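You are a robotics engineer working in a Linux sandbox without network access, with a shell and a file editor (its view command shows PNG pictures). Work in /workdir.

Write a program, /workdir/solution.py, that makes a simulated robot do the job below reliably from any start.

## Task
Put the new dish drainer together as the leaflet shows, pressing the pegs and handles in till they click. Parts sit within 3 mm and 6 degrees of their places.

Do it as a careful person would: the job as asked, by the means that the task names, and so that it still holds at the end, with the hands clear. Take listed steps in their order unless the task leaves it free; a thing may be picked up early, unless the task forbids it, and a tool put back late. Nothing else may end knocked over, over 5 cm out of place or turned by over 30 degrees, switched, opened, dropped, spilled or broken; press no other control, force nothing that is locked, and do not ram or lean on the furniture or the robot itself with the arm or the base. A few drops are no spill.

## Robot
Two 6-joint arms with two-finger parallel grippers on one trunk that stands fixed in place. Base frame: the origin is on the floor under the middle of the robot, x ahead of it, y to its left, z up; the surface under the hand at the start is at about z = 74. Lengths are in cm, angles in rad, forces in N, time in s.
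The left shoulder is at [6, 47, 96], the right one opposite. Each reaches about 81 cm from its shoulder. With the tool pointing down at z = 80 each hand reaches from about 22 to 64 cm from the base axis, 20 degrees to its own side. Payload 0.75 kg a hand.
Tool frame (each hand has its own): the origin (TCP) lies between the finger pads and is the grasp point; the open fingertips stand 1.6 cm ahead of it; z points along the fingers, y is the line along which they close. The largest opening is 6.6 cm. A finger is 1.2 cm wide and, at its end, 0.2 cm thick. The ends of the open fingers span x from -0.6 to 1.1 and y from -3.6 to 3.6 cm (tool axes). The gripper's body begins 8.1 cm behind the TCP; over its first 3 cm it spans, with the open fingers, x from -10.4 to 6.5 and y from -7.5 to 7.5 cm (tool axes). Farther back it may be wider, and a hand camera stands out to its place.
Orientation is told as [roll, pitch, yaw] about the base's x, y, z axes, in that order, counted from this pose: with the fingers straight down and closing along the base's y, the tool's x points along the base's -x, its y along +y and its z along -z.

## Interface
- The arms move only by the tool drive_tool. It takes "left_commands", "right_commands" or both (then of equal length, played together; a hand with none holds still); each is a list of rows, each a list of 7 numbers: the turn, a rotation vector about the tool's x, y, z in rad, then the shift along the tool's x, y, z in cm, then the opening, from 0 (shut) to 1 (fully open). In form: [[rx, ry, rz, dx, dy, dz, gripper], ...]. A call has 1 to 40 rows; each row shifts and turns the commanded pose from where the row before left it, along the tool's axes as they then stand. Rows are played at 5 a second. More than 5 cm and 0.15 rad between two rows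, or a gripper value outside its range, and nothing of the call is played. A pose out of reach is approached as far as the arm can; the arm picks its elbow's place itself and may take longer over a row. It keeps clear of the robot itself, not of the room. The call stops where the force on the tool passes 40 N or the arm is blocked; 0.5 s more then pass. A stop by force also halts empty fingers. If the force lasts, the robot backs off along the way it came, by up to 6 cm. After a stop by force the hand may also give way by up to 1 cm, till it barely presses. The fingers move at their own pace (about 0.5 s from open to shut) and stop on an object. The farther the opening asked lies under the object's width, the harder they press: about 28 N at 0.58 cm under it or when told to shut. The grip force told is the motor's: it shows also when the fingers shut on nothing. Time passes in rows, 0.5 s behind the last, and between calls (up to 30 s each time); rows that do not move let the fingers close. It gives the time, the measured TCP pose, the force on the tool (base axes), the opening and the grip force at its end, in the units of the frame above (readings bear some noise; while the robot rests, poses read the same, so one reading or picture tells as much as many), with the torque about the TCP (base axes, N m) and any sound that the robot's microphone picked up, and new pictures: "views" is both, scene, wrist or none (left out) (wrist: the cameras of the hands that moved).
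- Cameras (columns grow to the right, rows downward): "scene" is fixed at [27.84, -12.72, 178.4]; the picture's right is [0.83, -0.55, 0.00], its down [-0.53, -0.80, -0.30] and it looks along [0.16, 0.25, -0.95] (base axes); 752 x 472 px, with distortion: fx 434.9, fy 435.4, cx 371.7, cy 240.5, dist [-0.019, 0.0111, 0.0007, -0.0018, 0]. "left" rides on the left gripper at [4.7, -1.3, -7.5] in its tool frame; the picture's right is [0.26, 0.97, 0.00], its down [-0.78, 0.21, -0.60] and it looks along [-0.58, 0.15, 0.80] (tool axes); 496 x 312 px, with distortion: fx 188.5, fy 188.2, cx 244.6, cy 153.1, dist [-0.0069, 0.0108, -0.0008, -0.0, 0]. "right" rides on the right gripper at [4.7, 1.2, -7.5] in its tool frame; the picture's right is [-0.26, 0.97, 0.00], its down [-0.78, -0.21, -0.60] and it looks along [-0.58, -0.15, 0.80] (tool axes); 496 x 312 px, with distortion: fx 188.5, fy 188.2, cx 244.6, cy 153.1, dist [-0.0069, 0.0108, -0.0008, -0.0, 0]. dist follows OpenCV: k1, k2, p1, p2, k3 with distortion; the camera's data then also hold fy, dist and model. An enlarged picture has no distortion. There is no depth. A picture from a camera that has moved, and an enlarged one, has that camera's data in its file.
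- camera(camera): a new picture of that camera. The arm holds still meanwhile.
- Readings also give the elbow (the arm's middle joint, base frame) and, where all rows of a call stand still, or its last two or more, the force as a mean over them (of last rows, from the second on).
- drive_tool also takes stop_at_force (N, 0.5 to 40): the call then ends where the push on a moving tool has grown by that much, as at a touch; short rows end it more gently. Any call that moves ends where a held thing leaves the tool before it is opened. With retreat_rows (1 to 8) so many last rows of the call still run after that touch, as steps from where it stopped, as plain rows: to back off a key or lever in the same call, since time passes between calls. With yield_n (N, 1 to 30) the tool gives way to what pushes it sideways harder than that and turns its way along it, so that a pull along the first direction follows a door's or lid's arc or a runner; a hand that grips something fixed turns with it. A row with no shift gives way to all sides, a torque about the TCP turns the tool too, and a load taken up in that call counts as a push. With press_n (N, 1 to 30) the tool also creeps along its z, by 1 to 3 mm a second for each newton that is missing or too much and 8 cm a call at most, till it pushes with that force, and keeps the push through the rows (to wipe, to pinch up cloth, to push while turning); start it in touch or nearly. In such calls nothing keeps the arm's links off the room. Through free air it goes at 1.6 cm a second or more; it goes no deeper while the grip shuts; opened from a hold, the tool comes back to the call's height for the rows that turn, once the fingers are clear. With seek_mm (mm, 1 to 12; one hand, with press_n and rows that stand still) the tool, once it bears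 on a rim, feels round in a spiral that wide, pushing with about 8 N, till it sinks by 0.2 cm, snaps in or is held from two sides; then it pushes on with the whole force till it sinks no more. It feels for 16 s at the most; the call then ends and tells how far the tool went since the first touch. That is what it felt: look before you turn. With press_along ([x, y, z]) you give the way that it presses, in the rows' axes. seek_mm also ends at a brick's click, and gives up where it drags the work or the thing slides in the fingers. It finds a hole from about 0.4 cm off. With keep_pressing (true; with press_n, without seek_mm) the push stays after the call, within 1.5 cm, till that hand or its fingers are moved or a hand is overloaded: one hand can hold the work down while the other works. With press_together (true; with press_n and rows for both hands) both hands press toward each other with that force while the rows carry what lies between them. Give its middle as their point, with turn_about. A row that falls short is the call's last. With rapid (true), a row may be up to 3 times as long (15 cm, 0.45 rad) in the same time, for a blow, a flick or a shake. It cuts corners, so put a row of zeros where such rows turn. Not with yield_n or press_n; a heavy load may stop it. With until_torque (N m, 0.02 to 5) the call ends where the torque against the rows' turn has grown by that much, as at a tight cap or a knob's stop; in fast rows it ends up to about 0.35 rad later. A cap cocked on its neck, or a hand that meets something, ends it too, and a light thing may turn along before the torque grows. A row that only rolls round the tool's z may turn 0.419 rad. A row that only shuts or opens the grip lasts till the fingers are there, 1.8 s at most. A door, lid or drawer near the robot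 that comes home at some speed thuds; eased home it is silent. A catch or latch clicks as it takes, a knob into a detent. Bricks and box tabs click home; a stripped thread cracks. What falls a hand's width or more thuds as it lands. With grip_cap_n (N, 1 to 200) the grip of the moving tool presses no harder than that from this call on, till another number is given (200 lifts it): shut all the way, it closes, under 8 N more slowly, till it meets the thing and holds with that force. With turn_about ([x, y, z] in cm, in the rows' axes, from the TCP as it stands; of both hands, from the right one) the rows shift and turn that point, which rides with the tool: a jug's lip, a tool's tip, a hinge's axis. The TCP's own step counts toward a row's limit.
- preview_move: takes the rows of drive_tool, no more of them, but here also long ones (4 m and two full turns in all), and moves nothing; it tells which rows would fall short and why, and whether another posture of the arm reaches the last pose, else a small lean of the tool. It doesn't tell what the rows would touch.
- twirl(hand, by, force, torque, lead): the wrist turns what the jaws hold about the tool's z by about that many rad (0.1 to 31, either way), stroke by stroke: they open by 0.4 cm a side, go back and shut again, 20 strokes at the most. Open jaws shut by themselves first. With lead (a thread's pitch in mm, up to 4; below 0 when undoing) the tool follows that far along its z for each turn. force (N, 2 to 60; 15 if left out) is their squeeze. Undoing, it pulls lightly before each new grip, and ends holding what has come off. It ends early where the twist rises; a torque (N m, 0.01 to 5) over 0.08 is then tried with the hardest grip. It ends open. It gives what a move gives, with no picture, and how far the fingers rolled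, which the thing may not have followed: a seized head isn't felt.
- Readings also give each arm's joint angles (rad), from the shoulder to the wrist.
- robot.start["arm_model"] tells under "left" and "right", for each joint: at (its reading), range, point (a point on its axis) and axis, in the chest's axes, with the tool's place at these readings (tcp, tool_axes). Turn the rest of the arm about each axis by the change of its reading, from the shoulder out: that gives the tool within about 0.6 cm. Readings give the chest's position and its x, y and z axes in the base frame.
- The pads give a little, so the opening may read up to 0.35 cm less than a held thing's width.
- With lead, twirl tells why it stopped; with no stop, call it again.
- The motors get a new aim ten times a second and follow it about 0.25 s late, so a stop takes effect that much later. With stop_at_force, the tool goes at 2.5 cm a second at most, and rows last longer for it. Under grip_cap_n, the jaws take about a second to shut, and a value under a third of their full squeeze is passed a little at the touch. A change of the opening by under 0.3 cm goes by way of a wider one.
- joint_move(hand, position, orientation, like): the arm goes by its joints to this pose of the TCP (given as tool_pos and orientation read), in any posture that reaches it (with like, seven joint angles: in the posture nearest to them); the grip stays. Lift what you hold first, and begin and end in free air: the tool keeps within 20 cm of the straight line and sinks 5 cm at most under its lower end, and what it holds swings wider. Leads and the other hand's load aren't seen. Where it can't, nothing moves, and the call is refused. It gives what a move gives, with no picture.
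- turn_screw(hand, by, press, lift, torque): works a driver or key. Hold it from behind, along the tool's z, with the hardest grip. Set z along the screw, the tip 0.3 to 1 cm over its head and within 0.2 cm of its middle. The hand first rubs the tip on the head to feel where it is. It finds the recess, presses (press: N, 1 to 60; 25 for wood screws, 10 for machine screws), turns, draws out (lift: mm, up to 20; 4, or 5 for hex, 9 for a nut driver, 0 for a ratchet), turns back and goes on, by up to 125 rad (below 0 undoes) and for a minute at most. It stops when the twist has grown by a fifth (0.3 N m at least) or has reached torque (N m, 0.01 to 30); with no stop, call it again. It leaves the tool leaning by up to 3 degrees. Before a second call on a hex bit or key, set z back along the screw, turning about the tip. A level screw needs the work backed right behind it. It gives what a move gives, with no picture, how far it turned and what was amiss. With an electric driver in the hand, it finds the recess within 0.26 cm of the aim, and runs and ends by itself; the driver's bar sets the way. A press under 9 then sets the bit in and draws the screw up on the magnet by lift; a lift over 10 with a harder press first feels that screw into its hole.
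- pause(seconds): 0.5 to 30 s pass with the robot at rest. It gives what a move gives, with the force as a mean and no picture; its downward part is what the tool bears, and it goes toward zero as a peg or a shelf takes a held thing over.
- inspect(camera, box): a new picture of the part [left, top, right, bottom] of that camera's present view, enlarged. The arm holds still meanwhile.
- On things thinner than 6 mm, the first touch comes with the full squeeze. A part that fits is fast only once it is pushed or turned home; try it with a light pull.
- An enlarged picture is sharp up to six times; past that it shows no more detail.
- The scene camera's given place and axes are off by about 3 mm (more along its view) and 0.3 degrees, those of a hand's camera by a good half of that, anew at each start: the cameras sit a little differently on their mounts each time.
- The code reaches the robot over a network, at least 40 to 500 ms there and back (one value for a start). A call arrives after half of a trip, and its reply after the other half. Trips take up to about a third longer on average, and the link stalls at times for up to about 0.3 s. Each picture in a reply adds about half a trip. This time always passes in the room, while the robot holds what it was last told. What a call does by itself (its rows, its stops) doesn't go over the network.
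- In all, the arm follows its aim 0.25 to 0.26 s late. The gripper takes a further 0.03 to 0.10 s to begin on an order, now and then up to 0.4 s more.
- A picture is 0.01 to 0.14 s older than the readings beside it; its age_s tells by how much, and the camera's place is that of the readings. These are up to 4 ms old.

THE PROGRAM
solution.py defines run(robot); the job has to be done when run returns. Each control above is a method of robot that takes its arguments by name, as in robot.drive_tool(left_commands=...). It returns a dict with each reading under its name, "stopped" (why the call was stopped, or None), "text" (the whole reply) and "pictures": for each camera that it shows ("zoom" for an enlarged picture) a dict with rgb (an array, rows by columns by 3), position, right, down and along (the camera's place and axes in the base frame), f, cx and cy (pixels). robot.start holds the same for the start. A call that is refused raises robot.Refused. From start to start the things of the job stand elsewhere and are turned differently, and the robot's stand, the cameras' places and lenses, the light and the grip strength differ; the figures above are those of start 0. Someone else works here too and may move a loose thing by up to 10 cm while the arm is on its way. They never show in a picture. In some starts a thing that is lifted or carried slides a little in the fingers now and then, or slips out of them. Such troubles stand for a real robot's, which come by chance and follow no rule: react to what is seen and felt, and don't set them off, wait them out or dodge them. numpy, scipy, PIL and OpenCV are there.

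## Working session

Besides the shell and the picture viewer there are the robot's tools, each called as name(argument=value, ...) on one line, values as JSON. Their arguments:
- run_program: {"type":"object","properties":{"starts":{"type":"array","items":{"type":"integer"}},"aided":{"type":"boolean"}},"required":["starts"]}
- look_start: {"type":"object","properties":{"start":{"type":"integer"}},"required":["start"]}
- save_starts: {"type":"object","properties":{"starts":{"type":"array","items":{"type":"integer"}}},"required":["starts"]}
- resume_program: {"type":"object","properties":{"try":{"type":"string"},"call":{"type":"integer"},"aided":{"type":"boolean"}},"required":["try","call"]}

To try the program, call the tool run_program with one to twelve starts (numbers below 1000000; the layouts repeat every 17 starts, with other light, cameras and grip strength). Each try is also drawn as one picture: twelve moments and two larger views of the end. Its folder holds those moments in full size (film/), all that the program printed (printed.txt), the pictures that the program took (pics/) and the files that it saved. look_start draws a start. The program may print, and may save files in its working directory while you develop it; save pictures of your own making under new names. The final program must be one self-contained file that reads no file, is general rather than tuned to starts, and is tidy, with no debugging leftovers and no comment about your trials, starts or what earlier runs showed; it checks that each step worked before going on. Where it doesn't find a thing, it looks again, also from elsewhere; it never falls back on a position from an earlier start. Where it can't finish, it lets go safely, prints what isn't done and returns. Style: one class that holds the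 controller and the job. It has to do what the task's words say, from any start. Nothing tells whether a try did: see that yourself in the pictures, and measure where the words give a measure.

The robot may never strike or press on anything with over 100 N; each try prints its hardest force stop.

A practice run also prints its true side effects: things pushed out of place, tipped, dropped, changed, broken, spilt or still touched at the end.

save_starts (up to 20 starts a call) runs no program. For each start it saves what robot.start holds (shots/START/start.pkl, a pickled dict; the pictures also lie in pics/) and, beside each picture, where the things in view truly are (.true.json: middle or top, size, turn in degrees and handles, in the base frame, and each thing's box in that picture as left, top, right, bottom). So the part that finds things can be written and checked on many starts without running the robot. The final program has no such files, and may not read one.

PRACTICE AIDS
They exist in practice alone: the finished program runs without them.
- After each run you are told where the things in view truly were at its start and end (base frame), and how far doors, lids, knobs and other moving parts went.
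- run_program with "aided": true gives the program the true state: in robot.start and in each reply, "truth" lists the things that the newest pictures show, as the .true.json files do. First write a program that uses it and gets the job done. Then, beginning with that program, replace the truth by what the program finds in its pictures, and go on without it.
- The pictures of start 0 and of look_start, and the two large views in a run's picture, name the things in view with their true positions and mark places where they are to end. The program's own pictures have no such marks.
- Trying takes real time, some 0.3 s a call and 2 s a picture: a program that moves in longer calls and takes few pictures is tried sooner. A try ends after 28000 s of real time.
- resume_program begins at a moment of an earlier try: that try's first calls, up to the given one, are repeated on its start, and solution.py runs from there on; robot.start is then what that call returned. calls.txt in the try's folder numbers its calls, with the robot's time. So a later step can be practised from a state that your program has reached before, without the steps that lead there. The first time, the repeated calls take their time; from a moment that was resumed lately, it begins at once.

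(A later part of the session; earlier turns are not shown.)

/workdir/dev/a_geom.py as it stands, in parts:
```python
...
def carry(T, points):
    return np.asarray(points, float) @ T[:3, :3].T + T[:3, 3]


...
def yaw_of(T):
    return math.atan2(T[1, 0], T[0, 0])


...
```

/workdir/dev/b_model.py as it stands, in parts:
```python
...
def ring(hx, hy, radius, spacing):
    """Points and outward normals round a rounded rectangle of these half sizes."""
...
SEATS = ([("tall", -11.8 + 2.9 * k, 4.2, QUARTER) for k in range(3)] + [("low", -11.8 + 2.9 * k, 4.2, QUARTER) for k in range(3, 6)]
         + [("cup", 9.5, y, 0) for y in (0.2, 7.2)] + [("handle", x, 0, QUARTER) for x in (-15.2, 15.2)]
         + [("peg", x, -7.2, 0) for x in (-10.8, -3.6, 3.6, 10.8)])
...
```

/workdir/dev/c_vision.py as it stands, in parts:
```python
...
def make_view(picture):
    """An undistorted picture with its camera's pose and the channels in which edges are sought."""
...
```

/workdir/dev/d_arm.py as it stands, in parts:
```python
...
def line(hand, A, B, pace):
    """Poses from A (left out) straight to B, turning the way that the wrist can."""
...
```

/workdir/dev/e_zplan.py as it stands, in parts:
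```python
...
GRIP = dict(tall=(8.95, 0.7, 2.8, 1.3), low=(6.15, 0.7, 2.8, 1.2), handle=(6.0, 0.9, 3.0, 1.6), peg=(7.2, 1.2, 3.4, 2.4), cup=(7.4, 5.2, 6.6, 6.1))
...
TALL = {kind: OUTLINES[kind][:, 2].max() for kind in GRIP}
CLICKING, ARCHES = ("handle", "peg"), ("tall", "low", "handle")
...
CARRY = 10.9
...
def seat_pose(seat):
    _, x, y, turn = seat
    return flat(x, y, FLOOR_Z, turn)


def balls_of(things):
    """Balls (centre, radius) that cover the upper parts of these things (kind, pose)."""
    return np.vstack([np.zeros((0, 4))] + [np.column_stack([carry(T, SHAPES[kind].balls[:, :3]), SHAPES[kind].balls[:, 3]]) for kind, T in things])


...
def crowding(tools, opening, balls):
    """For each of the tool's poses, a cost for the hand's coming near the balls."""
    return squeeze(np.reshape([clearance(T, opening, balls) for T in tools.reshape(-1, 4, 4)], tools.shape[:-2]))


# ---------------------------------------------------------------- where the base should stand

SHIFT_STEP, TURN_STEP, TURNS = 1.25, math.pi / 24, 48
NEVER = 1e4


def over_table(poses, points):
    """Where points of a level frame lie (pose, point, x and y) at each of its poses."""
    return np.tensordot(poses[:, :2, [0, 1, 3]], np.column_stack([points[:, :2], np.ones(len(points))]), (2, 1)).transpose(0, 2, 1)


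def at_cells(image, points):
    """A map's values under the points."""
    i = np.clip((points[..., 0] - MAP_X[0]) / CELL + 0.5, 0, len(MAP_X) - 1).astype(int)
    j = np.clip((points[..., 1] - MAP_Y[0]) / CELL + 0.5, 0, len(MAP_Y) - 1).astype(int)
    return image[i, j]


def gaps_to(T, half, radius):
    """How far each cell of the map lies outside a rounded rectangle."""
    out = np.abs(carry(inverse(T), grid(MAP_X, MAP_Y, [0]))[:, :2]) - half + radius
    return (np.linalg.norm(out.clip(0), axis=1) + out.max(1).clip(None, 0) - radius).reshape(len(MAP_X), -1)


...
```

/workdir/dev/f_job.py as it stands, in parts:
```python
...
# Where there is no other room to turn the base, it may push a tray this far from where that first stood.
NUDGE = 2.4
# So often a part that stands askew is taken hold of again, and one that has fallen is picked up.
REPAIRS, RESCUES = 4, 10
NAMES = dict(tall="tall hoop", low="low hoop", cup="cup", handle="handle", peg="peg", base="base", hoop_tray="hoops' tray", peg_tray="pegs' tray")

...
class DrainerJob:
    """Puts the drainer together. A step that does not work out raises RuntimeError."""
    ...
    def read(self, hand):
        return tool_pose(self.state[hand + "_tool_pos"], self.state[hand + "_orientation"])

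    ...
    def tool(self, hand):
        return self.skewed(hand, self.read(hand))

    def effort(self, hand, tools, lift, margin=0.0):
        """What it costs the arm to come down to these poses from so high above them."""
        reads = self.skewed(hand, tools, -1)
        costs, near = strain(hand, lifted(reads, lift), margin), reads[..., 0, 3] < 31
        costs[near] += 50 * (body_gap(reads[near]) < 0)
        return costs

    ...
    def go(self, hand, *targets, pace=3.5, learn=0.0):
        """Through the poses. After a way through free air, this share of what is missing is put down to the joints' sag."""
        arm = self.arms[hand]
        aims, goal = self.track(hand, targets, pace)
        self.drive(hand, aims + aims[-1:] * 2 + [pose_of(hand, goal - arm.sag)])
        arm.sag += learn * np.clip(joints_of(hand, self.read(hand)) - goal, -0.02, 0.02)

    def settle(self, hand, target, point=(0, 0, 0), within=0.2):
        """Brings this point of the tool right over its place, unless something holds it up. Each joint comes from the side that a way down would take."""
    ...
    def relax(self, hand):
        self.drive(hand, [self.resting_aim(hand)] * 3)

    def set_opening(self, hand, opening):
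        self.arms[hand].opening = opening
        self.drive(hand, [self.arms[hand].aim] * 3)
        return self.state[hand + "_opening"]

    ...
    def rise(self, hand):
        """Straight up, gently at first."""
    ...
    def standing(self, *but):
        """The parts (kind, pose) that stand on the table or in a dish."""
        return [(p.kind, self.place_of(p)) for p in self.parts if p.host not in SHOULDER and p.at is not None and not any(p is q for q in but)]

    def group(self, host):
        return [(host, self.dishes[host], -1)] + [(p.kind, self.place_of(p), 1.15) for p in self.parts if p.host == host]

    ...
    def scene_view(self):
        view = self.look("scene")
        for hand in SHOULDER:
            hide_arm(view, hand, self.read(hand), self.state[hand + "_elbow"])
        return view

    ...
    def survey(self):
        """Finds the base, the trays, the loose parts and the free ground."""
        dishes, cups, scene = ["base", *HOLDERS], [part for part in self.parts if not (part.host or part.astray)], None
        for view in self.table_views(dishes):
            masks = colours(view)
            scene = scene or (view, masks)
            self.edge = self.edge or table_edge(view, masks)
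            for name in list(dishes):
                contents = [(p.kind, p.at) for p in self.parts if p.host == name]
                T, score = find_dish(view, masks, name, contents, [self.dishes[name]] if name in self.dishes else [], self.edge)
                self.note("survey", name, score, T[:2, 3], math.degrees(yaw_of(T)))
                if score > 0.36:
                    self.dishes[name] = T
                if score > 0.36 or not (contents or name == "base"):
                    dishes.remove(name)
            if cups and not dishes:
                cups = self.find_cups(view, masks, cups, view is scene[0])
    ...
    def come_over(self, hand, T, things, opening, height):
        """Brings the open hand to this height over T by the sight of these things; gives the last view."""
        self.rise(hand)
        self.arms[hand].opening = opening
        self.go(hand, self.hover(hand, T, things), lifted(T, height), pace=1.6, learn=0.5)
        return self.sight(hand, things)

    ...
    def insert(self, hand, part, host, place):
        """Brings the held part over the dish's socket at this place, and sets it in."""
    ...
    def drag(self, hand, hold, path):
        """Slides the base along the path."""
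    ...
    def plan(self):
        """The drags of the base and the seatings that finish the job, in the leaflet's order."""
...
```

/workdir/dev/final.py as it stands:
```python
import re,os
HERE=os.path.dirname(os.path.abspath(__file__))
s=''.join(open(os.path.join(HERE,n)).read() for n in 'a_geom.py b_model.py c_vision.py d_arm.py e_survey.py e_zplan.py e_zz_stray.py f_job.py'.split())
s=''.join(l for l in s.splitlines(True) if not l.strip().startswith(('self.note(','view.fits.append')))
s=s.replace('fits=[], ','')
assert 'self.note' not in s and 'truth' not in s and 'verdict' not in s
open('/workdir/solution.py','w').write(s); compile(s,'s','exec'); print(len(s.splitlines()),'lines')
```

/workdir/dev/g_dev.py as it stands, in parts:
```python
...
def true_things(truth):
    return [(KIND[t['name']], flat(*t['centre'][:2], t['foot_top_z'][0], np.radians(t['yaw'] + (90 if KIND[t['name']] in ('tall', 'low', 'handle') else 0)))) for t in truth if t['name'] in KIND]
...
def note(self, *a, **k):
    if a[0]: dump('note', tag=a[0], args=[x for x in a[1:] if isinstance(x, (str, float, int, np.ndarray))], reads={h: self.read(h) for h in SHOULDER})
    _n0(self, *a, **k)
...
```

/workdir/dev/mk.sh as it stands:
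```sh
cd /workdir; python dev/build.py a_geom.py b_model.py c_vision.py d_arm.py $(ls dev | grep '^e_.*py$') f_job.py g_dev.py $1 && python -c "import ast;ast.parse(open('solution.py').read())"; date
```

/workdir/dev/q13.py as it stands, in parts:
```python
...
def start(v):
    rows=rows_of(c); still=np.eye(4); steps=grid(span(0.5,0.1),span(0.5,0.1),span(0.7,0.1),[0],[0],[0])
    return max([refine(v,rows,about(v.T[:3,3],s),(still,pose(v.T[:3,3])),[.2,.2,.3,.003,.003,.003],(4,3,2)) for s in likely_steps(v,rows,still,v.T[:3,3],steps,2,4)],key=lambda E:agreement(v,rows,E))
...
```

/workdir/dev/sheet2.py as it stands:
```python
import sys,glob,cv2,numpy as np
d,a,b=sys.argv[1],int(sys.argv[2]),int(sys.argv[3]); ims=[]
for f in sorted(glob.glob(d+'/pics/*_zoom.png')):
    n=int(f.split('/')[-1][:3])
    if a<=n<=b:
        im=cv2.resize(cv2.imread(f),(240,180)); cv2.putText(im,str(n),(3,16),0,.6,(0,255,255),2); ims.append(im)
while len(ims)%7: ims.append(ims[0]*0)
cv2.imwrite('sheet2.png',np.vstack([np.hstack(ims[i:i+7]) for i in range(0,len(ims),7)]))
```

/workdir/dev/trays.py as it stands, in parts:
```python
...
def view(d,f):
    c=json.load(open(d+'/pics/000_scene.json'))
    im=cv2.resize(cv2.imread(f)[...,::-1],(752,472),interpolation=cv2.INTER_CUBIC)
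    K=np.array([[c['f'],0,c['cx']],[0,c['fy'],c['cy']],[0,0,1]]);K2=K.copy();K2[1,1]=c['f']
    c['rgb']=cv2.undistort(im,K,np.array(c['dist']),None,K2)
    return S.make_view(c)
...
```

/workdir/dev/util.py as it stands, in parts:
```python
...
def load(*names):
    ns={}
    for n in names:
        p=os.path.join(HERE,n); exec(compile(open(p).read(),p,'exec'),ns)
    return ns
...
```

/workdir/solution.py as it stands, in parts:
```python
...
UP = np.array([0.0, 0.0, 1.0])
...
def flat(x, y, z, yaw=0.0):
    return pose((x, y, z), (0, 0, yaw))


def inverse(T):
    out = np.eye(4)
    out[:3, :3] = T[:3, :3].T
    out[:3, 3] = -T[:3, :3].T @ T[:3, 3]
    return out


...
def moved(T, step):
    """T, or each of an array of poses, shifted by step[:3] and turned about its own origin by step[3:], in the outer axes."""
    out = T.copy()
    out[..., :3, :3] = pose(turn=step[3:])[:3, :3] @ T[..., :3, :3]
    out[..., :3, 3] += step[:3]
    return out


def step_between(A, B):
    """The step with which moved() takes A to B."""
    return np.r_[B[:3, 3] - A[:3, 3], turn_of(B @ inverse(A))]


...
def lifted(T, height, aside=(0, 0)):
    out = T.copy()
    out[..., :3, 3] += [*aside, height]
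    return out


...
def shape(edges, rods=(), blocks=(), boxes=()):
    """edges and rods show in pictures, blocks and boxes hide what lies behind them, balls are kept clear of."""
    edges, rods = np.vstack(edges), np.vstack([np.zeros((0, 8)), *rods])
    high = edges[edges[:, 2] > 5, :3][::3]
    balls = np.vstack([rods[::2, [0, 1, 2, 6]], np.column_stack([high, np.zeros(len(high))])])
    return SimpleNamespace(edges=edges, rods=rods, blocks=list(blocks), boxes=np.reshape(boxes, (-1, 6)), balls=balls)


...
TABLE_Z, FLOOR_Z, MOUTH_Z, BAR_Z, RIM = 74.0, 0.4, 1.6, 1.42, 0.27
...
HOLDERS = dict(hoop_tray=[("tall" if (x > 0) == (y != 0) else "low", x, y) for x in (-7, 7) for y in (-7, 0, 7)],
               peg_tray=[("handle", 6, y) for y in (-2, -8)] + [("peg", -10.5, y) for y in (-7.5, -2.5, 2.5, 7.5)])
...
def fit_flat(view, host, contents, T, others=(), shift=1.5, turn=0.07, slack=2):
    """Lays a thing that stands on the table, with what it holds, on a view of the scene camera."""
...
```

```bash
cd /workdir; cat > dev/y1.py <<'E'
"""offline plan from the first survey picture of a run"""
import sys,glob,json,cv2,math,numpy as np,pickle,time,importlib
sys.path.insert(0,'/workdir')
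def picture(j):
    c=json.load(open(j)); c['rgb']=np.ascontiguousarray(cv2.imread(j[:-4]+'png')[...,::-1]); return c
def surveys(d):
    sc=json.load(open(d+'/pics/000_scene.json')); out=[]
    for j in sorted(glob.glob(d+'/pics/*_zoom.json')):
        c=json.load(open(j))
        if abs(c['position'][2]-sc['position'][2])<1 and c['f']<2*sc['f']: out.append(j)
    return out
def job_at(S,j,seated=()):
    class R: start=pickle.load(open('/workdir/shots/0/start.pkl','rb'))
    job=S.DrainerJob(R); job.note=lambda *a,**k:None
    for seat in seated:
        p=next(p for p in job.parts if p.kind==seat[0] and p.host!='base'); p.host,p.seat,p.at,p.sure='base',seat,S.seat_pose(seat),True
    job.table_views=lambda missing=():iter([S.make_view(picture(j))])
    job.scene_zoom=lambda *a:S.make_view(picture(j))
    job.survey(); return job
def tell(S,job,course):
    done=list(job.filled); B=job.dishes['base']; out=''
    for m in course:
        if m.path:
            o=S.over_table(np.array(m.path),S.ring(17,11.5,1.65,.5)[0]); B=m.path[-1]
            g=[S.at_cells(S.gaps_to(job.dishes[t],(14.5,11.5),1.8),o).min(1) for t in S.HOLDERS]
            out+=' [drag %s %s n%d to %.0f %.0f %.0f gaps %.1f %.1f end %.1f %.1f over %.1f]'%(m.hand[0],np.round(m.hold[0][:2,3]),len(m.path),*B[:2,3],math.degrees(S.yaw_of(B)),g[0].min(),g[1].min(),g[0][-1],g[1][-1],job.edge-o[...,0].min())
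        else: out+=' '+m.seat[0][0]+(str(m.seat[2]) if m.seat[0]=='cup' else '')
    return out
if __name__=='__main__':
    S=importlib.import_module(sys.argv[1])
    for d in sys.argv[2:]:
        t=time.time(); job=job_at(S,surveys(d)[0]); print(d[-3:],tell(S,job,job.plan()),'%.0fs'%(time.time()-t),flush=True)
E
python dev/y1.py clean_v3 runs/041_*; ls runs/040_start130 runs/040_start130/pics | head; grep -l "shots/" dev/*.py
```

```text
136  [drag l [ 9. 11.] n20 to 43 13 18 gaps 1.5 0.5 end 6.2 5.8 over 5.8] t t t l l l c7.2 c0.2 h [drag l [-11.  -9.] n10 to 40 13 -49 gaps 3.5 0.3 end 3.8 0.3 over 7.7] h p p [drag l [-11.  -9.] n9 to 45 9 -4 gaps 3.1 0.3 end 13.7 2.3 over 7.7] p p 7s
137  [drag l [ 4. -9.] n12 to 44 3 -107 gaps -0.8 1.1 end -0.2 2.8 over 9.2] t t t l l l c7.2 c0.2 h [drag l [-11.  -9.] n11 to 47 1 -32 gaps -1.5 1.8 end 2.7 2.2 over 8.7] h p p p p 6s
138  [drag l [ 4. -9.] n13 to 37 14 -95 gaps 3.7 1.9 end 4.7 2.1 over 3.4] t t t l l l c0.2 c7.2 h [drag l [-11.  -9.] n22 to 44 9 -5 gaps 0.6 1.0 end 14.5 1.9 over 3.4] h p p p p 7s
139  [drag l [-11.  -9.] n13 to 33 -2 -97 gaps 0.7 4.7 end 0.8 6.4 over 3.9] t t t l l l c7.2 [drag l [-11.  -9.] n9 to 42 -5 -52 gaps 0.7 1.8 end 0.7 1.8 over 3.9] c0.2 h h p p p p 8s
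140  [drag l [-3. -9.] n12 to 42 15 -93 gaps 1.5 1.3 end 2.0 1.3 over 2.7] t t t l l l c0.2 c7.2 h [drag l [-11.  -9.] n15 to 49 10 -3 gaps -2.0 0.3 end 12.0 1.8 over 10.0] h [drag l [-11.  -9.] n4 to 45 10 -3 gaps 12.0 1.8 end 12.5 1.8 over 5.4] p p p p 6s
141  [drag r [-16.   0.] n15 to 46 2 3 gaps 1.3 0.6 end 7.7 11.1 over 3.8] t t t l l l [drag r [-4. -9.] n12 to 43 -3 -80 gaps 2.2 0.7 end 6.3 1.0 over 6.7] c0.2 c7.2 h [drag r [-4. -9.] n9 to 50 -2 -27 gaps 0.7 1.0 end 6.3 1.1 over 4.8] h p p p p 7s
142  [drag l [-3. -9.] n12 to 40 12 -64 gaps 0.8 1.3 end 0.8 1.3 over 0.6] t t t l l l c7.2 c0.2 h [drag l [-11.  -9.] n8 to 41 7 -12 gaps 0.8 1.2 end 12.3 1.7 over 1.2] h p p p p 8s
143  [drag l [ 4. -9.] n14 to 38 15 -97 gaps 1.6 1.7 end 2.1 1.8 over 3.5] t t t l l l c0.2 c7.2 h [drag l [-11.  -9.] n16 to 44 7 1 gaps -2.0 0.7 end 13.5 0.7 over 8.5] h p p p p 6s
144  [drag l [ 3. -9.] n16 to 38 8 -91 gaps -1.1 1.2 end 3.4 2.3 over 10.2] t t t l l l c7.2 c0.2 h [drag l [-11.  -9.] n13 to 44 5 -9 gaps -2.1 1.3 end 11.4 1.9 over 8.8] h p p p p 7s
145  [drag l [-11.  -9.] n14 to 40 3 -26 gaps -0.0 1.3 end 7.4 1.4 over 3.6] t t t l l l c7.2 c0.2 h h p p p p 7s
146  [drag r [11. -9.] n15 to 38 1 -89 gaps 1.6 3.1 end 1.6 4.4 over 2.1] t t t l l l c0.2 c7.2 h [drag r [-4. -9.] n14 to 47 -4 -14 gaps 0.1 1.6 end 10.2 1.6 over 9.2] h p p p p 8s
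147  [drag r [ 3. -9.] n24 to 38 -1 4 gaps -0.6 0.5 end 3.1 11.9 over 9.2] t t t l l l c7.2 [drag r [ 4. -9.] n5 to 41 -6 -26 gaps 3.1 1.8 end 4.1 1.8 over 2.1] c0.2 h h p p p p 8s
runs/040_start130:
calls.txt
film.png
printed.txt
solution.py
dev/b1.py
dev/h1.py
dev/p1.py
dev/p3.py
dev/q12.py
dev/q13.py
dev/q14.py
dev/top.py
dev/y1.pyls: cannot access 'runs/040_start130/pics': No such file or directory
```

```bash
cd /workdir; cat > dev/y2.py <<'E'
import sys; sys.path.insert(0,'/workdir/dev')
from y1 import *
S=importlib.import_module(sys.argv[1])
job=job_at(S,'runs/041_start140/pics/471_zoom.json',S.SEATS[:7])
c=job.plan(); print(tell(S,job,c)); print(job.dishes['base'][:2,3],job.edge)
im=np.full((560,900,3),255,np.uint8)
def P(p): return np.int32(np.c_[(50-p[:,1])*10,(78-p[:,0])*10])
for t in S.HOLDERS: cv2.polylines(im,[P(S.carry(job.dishes[t],S.ring(14.5,11.5,1.8,1)[0]))],True,(0,150,200),2)
cv2.line(im,(0,int((78-job.edge)*10)),(900,int((78-job.edge)*10)),(0,0,0))
for m in c:
    for k,T in enumerate(m.path):
        cv2.polylines(im,[P(S.carry(T,S.ring(17,11.5,1.65,1)[0]))],True,(255-k*15,0,k*15),1); cv2.circle(im,tuple(P((T@m.hold[0])[None,:3,3])[0].tolist()),4,(255-k*15,0,k*15),-1)
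cv2.imwrite('plan.png',im)
E
python dev/y2.py clean_v3; python dev/sheet2.py runs/041_start140 471 565
```

```text
 c7.2 h [drag l [-11.  -9.] n18 to 49 10 -6 gaps -1.4 -0.2 end 11.1 1.3 over 10.3] h [drag l [-11.  -9.] n5 to 44 8 2 gaps 10.3 0.3 end 14.3 0.3 over 5.5] p p p p
[43.2353617  15.23826703] 32.75
```

View /workdir/plan.png

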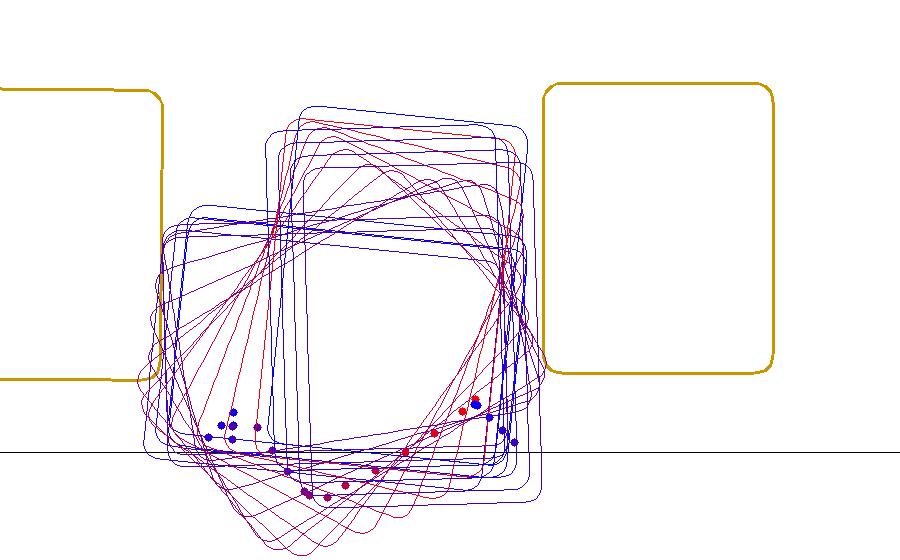

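View /workdir/sheet2.png

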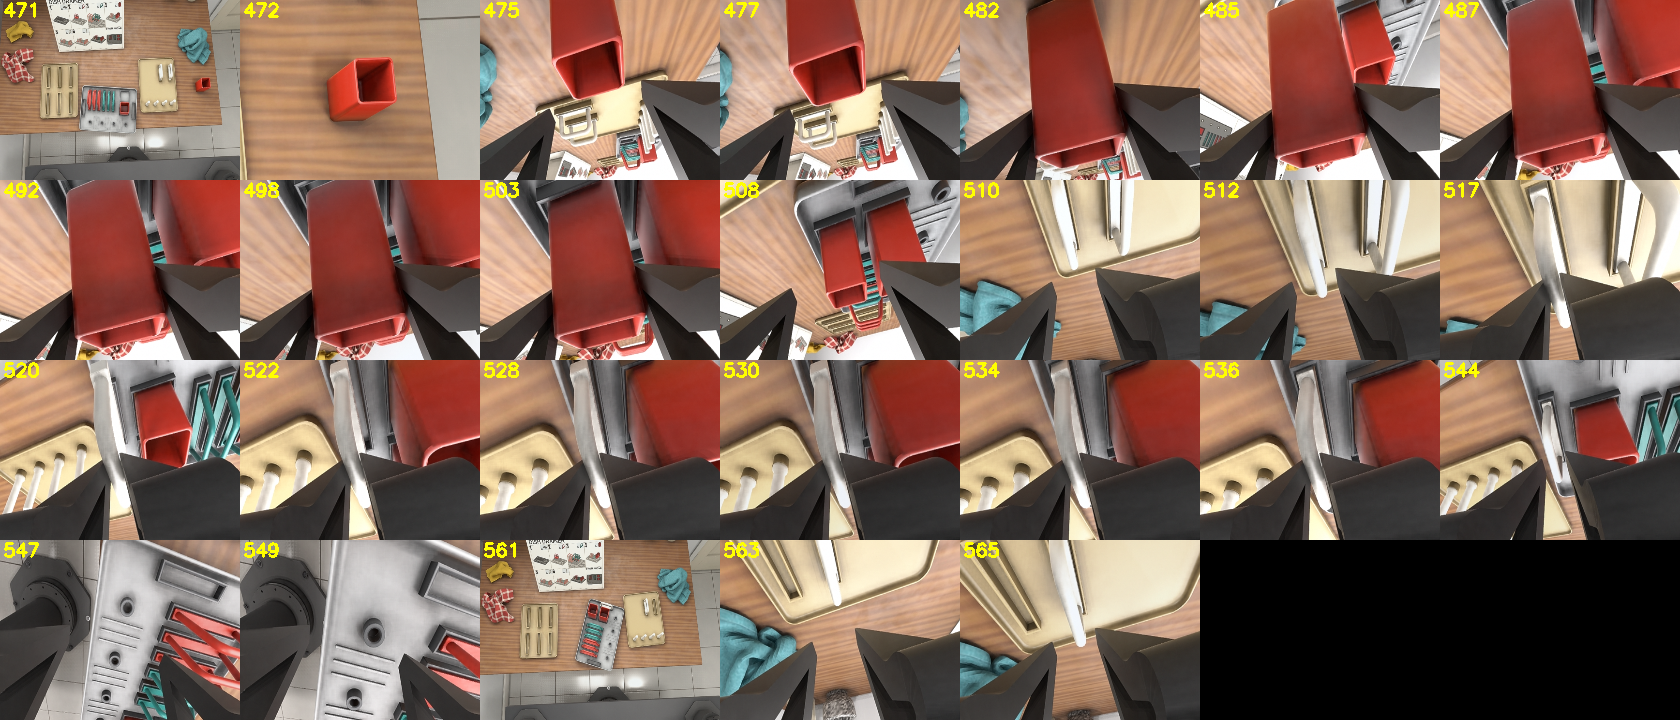

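```bash
cd /workdir; cat > dev/y3.py <<'E'
import sys,glob,json,cv2,numpy as np
rows=[]
for d in sorted(glob.glob(f'runs/{sys.argv[1]}_*')):
    got=[]
    for f in sorted(glob.glob(d+'/pics/*_zoom.png')):
        c=json.load(open(f[:-3]+'json'))
        if c['position'][2]>95: continue
        im=cv2.resize(cv2.imread(f),(160,120)); b,g,r=im[50:90,65:95].astype(float).transpose(2,0,1)
        if ((r>1.8*g+5).mean())>.9: got.append((int(f.split('/')[-1][:3]),im))
    print(d,[n for n,_ in got])
    ims=[]
    for n,im in got[-5:]: cv2.putText(im,d[-3:]+' '+str(n),(3,14),0,.5,(0,255,255),1); ims.append(im)
    rows.append(np.hstack(ims))
cv2.imwrite('sheet2.png',np.vstack([np.hstack(rows[i:i+2]) for i in range(0,len(rows),2)]))
E
python dev/y3.py 041; grep -n "crowding\|grasp_costs" dev/[a-f]_*.py; grep -n -A32 "def drag" dev/f_job.py
```

```text
runs/041_start136 [19, 44, 278, 283, 285, 291, 296, 305, 310, 315, 317, 324]
runs/041_start137 [227, 232, 236, 242, 247, 256, 262, 264, 269]
runs/041_start138 [14, 22, 271, 276, 278, 285, 300, 305, 311, 317, 322]
runs/041_start139 [19, 265, 270, 273, 280, 315, 320, 324, 330, 335]
runs/041_start140 [21, 275, 280, 285, 289, 303, 308, 314, 319, 343, 348, 353, 378, 381, 416, 422, 426, 482, 487, 492, 498, 503]
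runs/041_start141 [274, 279, 284, 291, 296, 304, 310, 315, 320, 326]
runs/041_start142 [19, 297, 303, 307, 313, 328, 333, 338, 343, 348]
runs/041_start143 [19, 283, 289, 294, 299, 316, 319, 324, 330, 336, 341, 351, 356, 359, 366, 371]
runs/041_start144 [231, 236, 239, 243, 259, 264, 273, 278, 280, 286, 291]
runs/041_start145 [19, 264, 269, 272, 277, 282, 292, 297, 303, 309, 314]
runs/041_start146 [19, 253, 258, 262, 286, 291, 297, 311, 316, 318, 327, 332]
runs/041_start147 [14, 19, 404, 410, 415, 418, 426, 440, 445, 450, 456, 461, 466]
dev/e_zplan.py:54:def crowding(tools, opening, balls):
dev/f_job.py:709:    def grasp_costs(self, hand, part, tools, opening):
dev/f_job.py:710:        return self.effort(hand, tools, CARRY) + crowding(tools, opening, balls_of(self.standing(part)))
dev/f_job.py:716:            picks = self.grasp_costs(hand, part, self.place_of(part) @ poses, self.gape(part, part.host))
dev/f_job.py:717:            totals = styles + part.tried[hand][:len(styles)] + picks.min(1) + self.grasp_costs(hand, part, place @ poses, GRIP[part.kind][3]).min(1)
dev/f_job.py:725:        costs = self.grasp_costs(hand, part, places @ inverse(part.at), GRIP[part.kind][3])
dev/f_job.py:849:                        lambda T: crowding(T, GRIP[part.kind][2], balls_of(self.standing(part)))):
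dev/f_job.py:870:            puts = self.grasp_costs(hand, part, place @ usual, GRIP[kind][3]).min(1)
dev/f_job.py:885:            picks = (self.handling(hand, part, tools) + crowding(tools, GRIP[kind][1], others)
dev/f_job.py:886:                     + 0.5 * sum(crowding(tools, opening, rims) for opening in GRIP[kind][1:3]))
dev/f_job.py:974:            crowd = crowding(seat_pose(seat) @ poses, GRIP[kind][3], balls_of([(other[0], seat_pose(other)) for other in done]))
813:    def drag(self, hand, hold, path):
814-        """Slides the base along the path."""
815-        G, width, _ = hold
816-        arm = self.arms[hand]
817-        self.come_over(hand, self.dishes["base"] @ G, self.group("base"), width + 1.35, 3.6)
818-        self.settle(hand, lifted(self.dishes["base"] @ G, 2.4), within=0.25)
819-        self.settle(hand, self.dishes["base"] @ G)
820-        try:
821-            found = self.set_opening(hand, 0)
822-            self.note("hold", found, width, self.state[hand + "_grip_force"])
823-            if abs(found - width) > 0.45:
824-                raise RuntimeError("the fingers missed the base")
825-            tools = [lifted(T @ G, 0.1) for T in path[1:]]
826-            self.go(hand, *tools, pace=0.9)
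827-            for _ in range(2):
828-                miss = step_between(self.tool(hand), tools[-1]) * [1, 1, 0, 0, 0, 1]
829-                self.note("dragged", miss, self.state[hand + "_opening"], self.truth(None, None))
830-                if not 0.6 < math.hypot(*miss[:2]) + 15 * abs(miss[5]) < 4:
831-                    break
832-                self.drive(hand, [moved(arm.aim, miss * k / 3) for k in (1, 2, 3, 3, 3)])
833-        finally:
834-            self.relax(hand)
835-            T = self.tool(hand) @ inverse(G)
836-            self.dishes["base"] = flat(*T[:2, 3], TABLE_Z, yaw_of(T))
837-            self.set_opening(hand, width + 1.0)
838-            self.rise(hand)
839-
840-    # ------------------------------------------------------------ fallen parts
841-
842-    def handling(self, hand, part, tools):
843-        """What it costs the hand to take up or to put down a fallen part in each of these poses."""
844-        heights = np.max([(2 - 2 * self.open_ground) * (self.open_ground < 0)]
845-                         + [2.0 * (gaps_to(T, SHAPES[name].edges[:, :2].max(0), 1.6) < 0.5) for name, T in self.dishes.items()], axis=0)
```

View /workdir/sheet2.png

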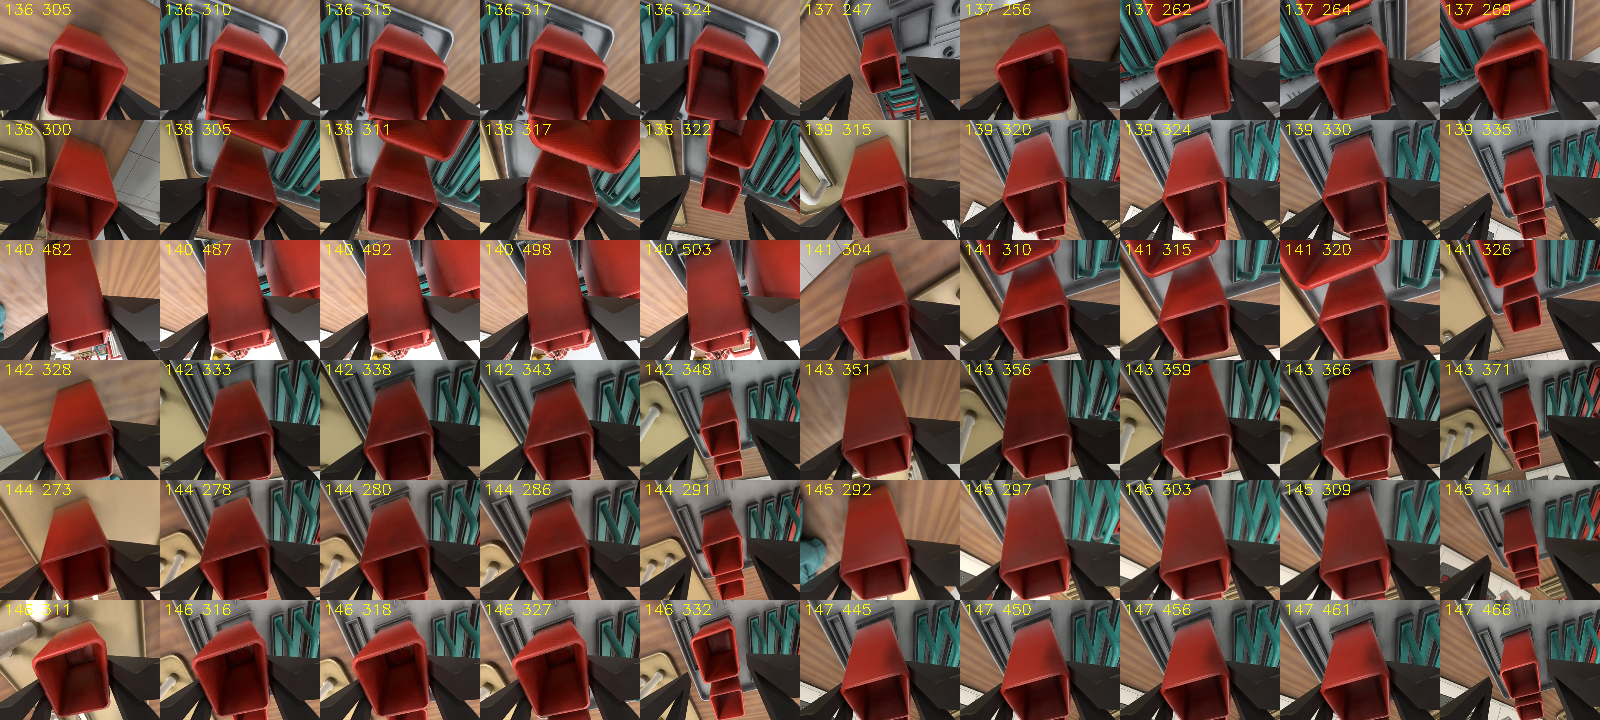

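```bash
cd /workdir; cp -r dev dev_bak13; python - <<'E'
import re
def sub(f,a,b):
    s=open(f).read(); assert s.count(a)==1,(f,a,s.count(a)); open(f,'w').write(s.replace(a,b))
sub('dev/e_zplan.py','''tools.shape[:-2]))

''','''tools.shape[:-2]))


def screening(tools, things):
    """For each of the tool's poses, a cost for the camera's coming low over a cup among these things (kind, pose), which would fill its view."""
    eyes = tools[..., :3, :] @ (4.7, 0, -7.5, 1)
    return sum(1.5 * np.maximum(5.7 - np.linalg.norm(eyes - carry(T, TALL[kind] * UP), axis=-1), 0) for kind, T in things if kind == "cup")

''')
f='dev/f_job.py'
sub(f,'''        return self.effort(hand, tools, CARRY) + crowding(tools, opening, balls_of(self.standing(part)))
''','''        others = self.standing(part)
        return self.effort(hand, tools, CARRY) + crowding(tools, opening, balls_of(others)) + screening(tools, others)
''')
sub(f,'''            crowd = crowding(seat_pose(seat) @ poses, GRIP[kind][3], balls_of([(other[0], seat_pose(other)) for other in done]))
''','''            tools, others = seat_pose(seat) @ poses, [(other[0], seat_pose(other)) for other in done]
            crowd = crowding(tools, GRIP[kind][3], balls_of(others)) + screening(tools, others)
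''')
s=open(f).read(); a=s.index('    def drag(self'); b=s.index('    # ------------------------------------------------------------ fallen parts')
s=s[:a]+'''    def drag(self, hand, hold, path):
        """Takes hold of the base, slides it along the path and lets go."""
        G, width, _ = hold
        self.come_over(hand, self.dishes["base"] @ G, self.group("base"), width + 1.35, 3.6)
        self.settle(hand, lifted(self.dishes["base"] @ G, 2.4), within=0.25)
        self.settle(hand, self.dishes["base"] @ G)
        try:
            found = self.set_opening(hand, 0)
            self.note("hold", found, width, self.state[hand + "_grip_force"])
            if abs(found - width) > 0.45:
                raise RuntimeError("the fingers missed the base")
            self.steer(hand, G, path)
        finally:
            self.relax(hand)
            self.set_opening(hand, width + 1.0)
            self.rise(hand)

    def steer(self, hand, G, path):
        """Slides the base, held at G, along the path. It twists in the fingers and the arm gives, so the hand leads by as much as it is seen to trail."""
        lead, at = np.zeros(6), inverse(self.tool(hand)) @ self.dishes["base"]
        for leg in [path[k:k + 2] for k in range(1, len(path), 2)] + [path[-1:]] * 2:
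            self.go(hand, *[moved(lifted(T @ G, 0.1), lead) for T in leg], pace=0.9)
            T = self.tool(hand) @ at
            base = flat(*T[:2, 3], TABLE_Z, yaw_of(T))
            seen, score = fit_flat(self.scene_view(), "base", self.contents("base"), base, (), 2.1, 0.15)
            self.note("steer", score, "jump", step_between(base @ G, seen @ G), "lead", lead, "arm", step_between(self.tool(hand), moved(leg[-1] @ G, lead)), self.state[hand + "_opening"])
            if score > 0.36:
                base, at = seen, inverse(self.tool(hand)) @ seen
            self.dishes["base"], miss = base, step_between(base @ G, leg[-1] @ G)
            self.note("   miss", miss, "seen", base[:2, 3], math.degrees(yaw_of(base)), self.truth(None, None))
            if leg[-1] is path[-1] and math.hypot(*miss[:2]) + 20 * abs(miss[5]) < 1:
                break
            lead = np.clip(lead + 0.7 * miss, -MOST_LEAD, MOST_LEAD)

'''+s[b:]
open(f,'w').write(s)
sub(f,'''NUDGE = 2.4
''','''NUDGE = 2.4
# How far the hand may lead the base that it drags (shift, turn).
MOST_LEAD = np.array([2, 2, 0, 0, 0, 0.25])
''')
sub(f,'''    def group(self, host):
''','''    def contents(self, host):
        return [(p.kind, p.at) for p in self.parts if p.host == host]

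    def group(self, host):
''')
sub(f,'''contents = [(p.kind, p.at) for p in self.parts if p.host == name]''','''contents = self.contents(name)''')
E
cat > dev/x13.py <<'E'
class Done(Exception): pass
_follow = DrainerJob.follow
def follow(self, course):
    if self.drags or getattr(self, 'dragged', 0):
        self.note('END', *[(k, T[:2, 3], math.degrees(yaw_of(T))) for k, T in self.dishes.items()], 'moved', *[math.dist(self.dishes[t][:2, 3], self.first[t][:2, 3]) for t in HOLDERS]); raise Done
    self.first = getattr(self, 'first', dict(self.dishes))
    _follow(self, course)
DrainerJob.follow = follow
def run(robot):
    job = DrainerJob(robot)
    if robot.start['time'] > 1:
        robot.start.setdefault('pictures', {})
        for c in ('scene', 'left', 'right'): robot.start['pictures'][c] = robot.camera(camera=c)['pictures'][c]
        job = DrainerJob(robot)
    try: job.run()
    except Done: pass
_init = DrainerJob.__init__
def init(self, robot):
    if robot.start['time'] > 1:
        robot.start['pictures'] = {c: robot.camera(camera=c)['pictures'][c] for c in ('scene', 'left', 'right')}
    _init(self, robot)
    if robot.start['time'] > 1:
        W = true_things(robot.camera(camera='scene')['truth']); B = [T for k, T in W if k == 'base'][0]; self.dishes['base'] = B
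        for seat in SEATS:
            if any(k == seat[0] and math.dist(T[:2, 3], (B @ seat_pose(seat))[:2, 3]) < 1 for k, T in W):
                p = [p for p in self.parts if p.kind == seat[0] and p.host != 'base'][-1]
                p.host, p.seat, p.sure, p.clicked = 'base', seat, True, seat[0] in CLICKING; p.at = p.goal = seat_pose(seat)
DrainerJob.__init__ = init
def run(robot):
    try: DrainerJob(robot).run()
    except Done: pass
E
python dev/final.py; cp solution.py /workdir/cand.py; python dev/y1.py cand runs/041_*; sh dev/mk.sh x13.py
```

```text
2179 lines
136  [drag l [ 9. 11.] n20 to 43 13 18 gaps 1.5 0.5 end 6.2 5.8 over 5.8] t t t l l l c0.2 c7.2 h [drag l [-11.  -9.] n10 to 40 13 -49 gaps 3.5 0.3 end 3.8 0.3 over 7.7] h p p [drag l [-11.  -9.] n9 to 45 9 -4 gaps 3.1 0.3 end 13.7 2.3 over 7.7] p p 7s
137  [drag l [ 4. -9.] n12 to 44 3 -107 gaps -0.8 1.1 end -0.2 2.8 over 9.2] t t t l l l c7.2 c0.2 h [drag l [-11.  -9.] n11 to 47 1 -32 gaps -1.5 1.8 end 2.7 2.2 over 8.7] h p p p p 6s
138  [drag l [ 4. -9.] n11 to 40 14 -103 gaps 3.7 1.1 end 4.0 1.1 over 2.6] t t t l l l c7.2 c0.2 h [drag l [-11.  -9.] n21 to 44 9 -5 gaps 0.6 1.0 end 14.5 1.9 over 2.6] h p p p p 7s
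139  [drag l [-11.  -9.] n13 to 33 -2 -97 gaps 0.7 4.7 end 0.8 6.4 over 3.9] t t t l l l c7.2 [drag l [-11.  -9.] n9 to 42 -5 -52 gaps 0.7 1.8 end 0.7 1.8 over 3.9] c0.2 h h p p p p 8s
140  [drag l [ 3. -9.] n12 to 42 15 -101 gaps 1.5 0.3 end 1.6 0.3 over 4.5] t t t l l l c7.2 c0.2 h [drag l [-11.  -9.] n16 to 49 10 -3 gaps -2.0 0.3 end 12.0 1.8 over 10.0] h [drag l [-11.  -9.] n4 to 45 10 -3 gaps 12.0 1.8 end 12.5 1.8 over 5.4] p p p p 6s
141  [drag r [-16.   0.] n15 to 46 2 3 gaps 1.3 0.6 end 7.7 11.1 over 3.8] t t t l l l [drag r [-4. -9.] n12 to 43 -3 -80 gaps 2.2 0.7 end 6.3 1.0 over 6.7] c7.2 c0.2 h [drag r [-4. -9.] n9 to 50 -2 -27 gaps 0.7 1.0 end 6.3 1.1 over 4.8] h p p p p 7s
142  [drag l [-3. -9.] n12 to 40 12 -64 gaps 0.8 1.3 end 0.8 1.3 over 0.6] t t t l l l c7.2 c0.2 h [drag l [-11.  -9.] n8 to 41 7 -12 gaps 0.8 1.2 end 12.3 1.7 over 1.2] h p p p p 8s
143  [drag l [ 4. -9.] n14 to 38 14 -97 gaps 1.8 0.8 end 3.4 0.8 over 3.5] t t t l l l c7.2 c0.2 h [drag l [-11.  -9.] n16 to 44 7 1 gaps -2.0 0.7 end 13.5 0.7 over 8.5] h p p p p 6s
144  [drag l [ 3. -9.] n16 to 38 8 -91 gaps -1.1 1.2 end 3.4 2.3 over 10.2] t t t l l l c7.2 c0.2 h [drag l [-11.  -9.] n13 to 44 5 -9 gaps -2.1 1.3 end 11.4 1.9 over 8.8] h p p p p 7s
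145  [drag l [-11.  -9.] n14 to 40 3 -26 gaps -0.0 1.3 end 7.4 1.4 over 3.6] t t t l l l c7.2 c0.2 h h p p p p 8s
146  [drag r [11. -9.] n15 to 38 1 -89 gaps 1.6 3.1 end 1.6 4.4 over 2.1] t t t l l l c7.2 c0.2 h [drag r [-4. -9.] n14 to 47 -4 -14 gaps 0.1 1.6 end 10.2 1.6 over 9.2] h p p p p 7s
147  [drag r [ 3. -9.] n24 to 38 -1 4 gaps -0.6 0.5 end 3.1 11.9 over 9.2] t t t l l l c7.2 [drag r [ 4. -9.] n5 to 41 -6 -26 gaps 3.1 1.8 end 4.1 1.8 over 2.1] c0.2 h h p p p p 8s
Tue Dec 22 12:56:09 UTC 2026
```

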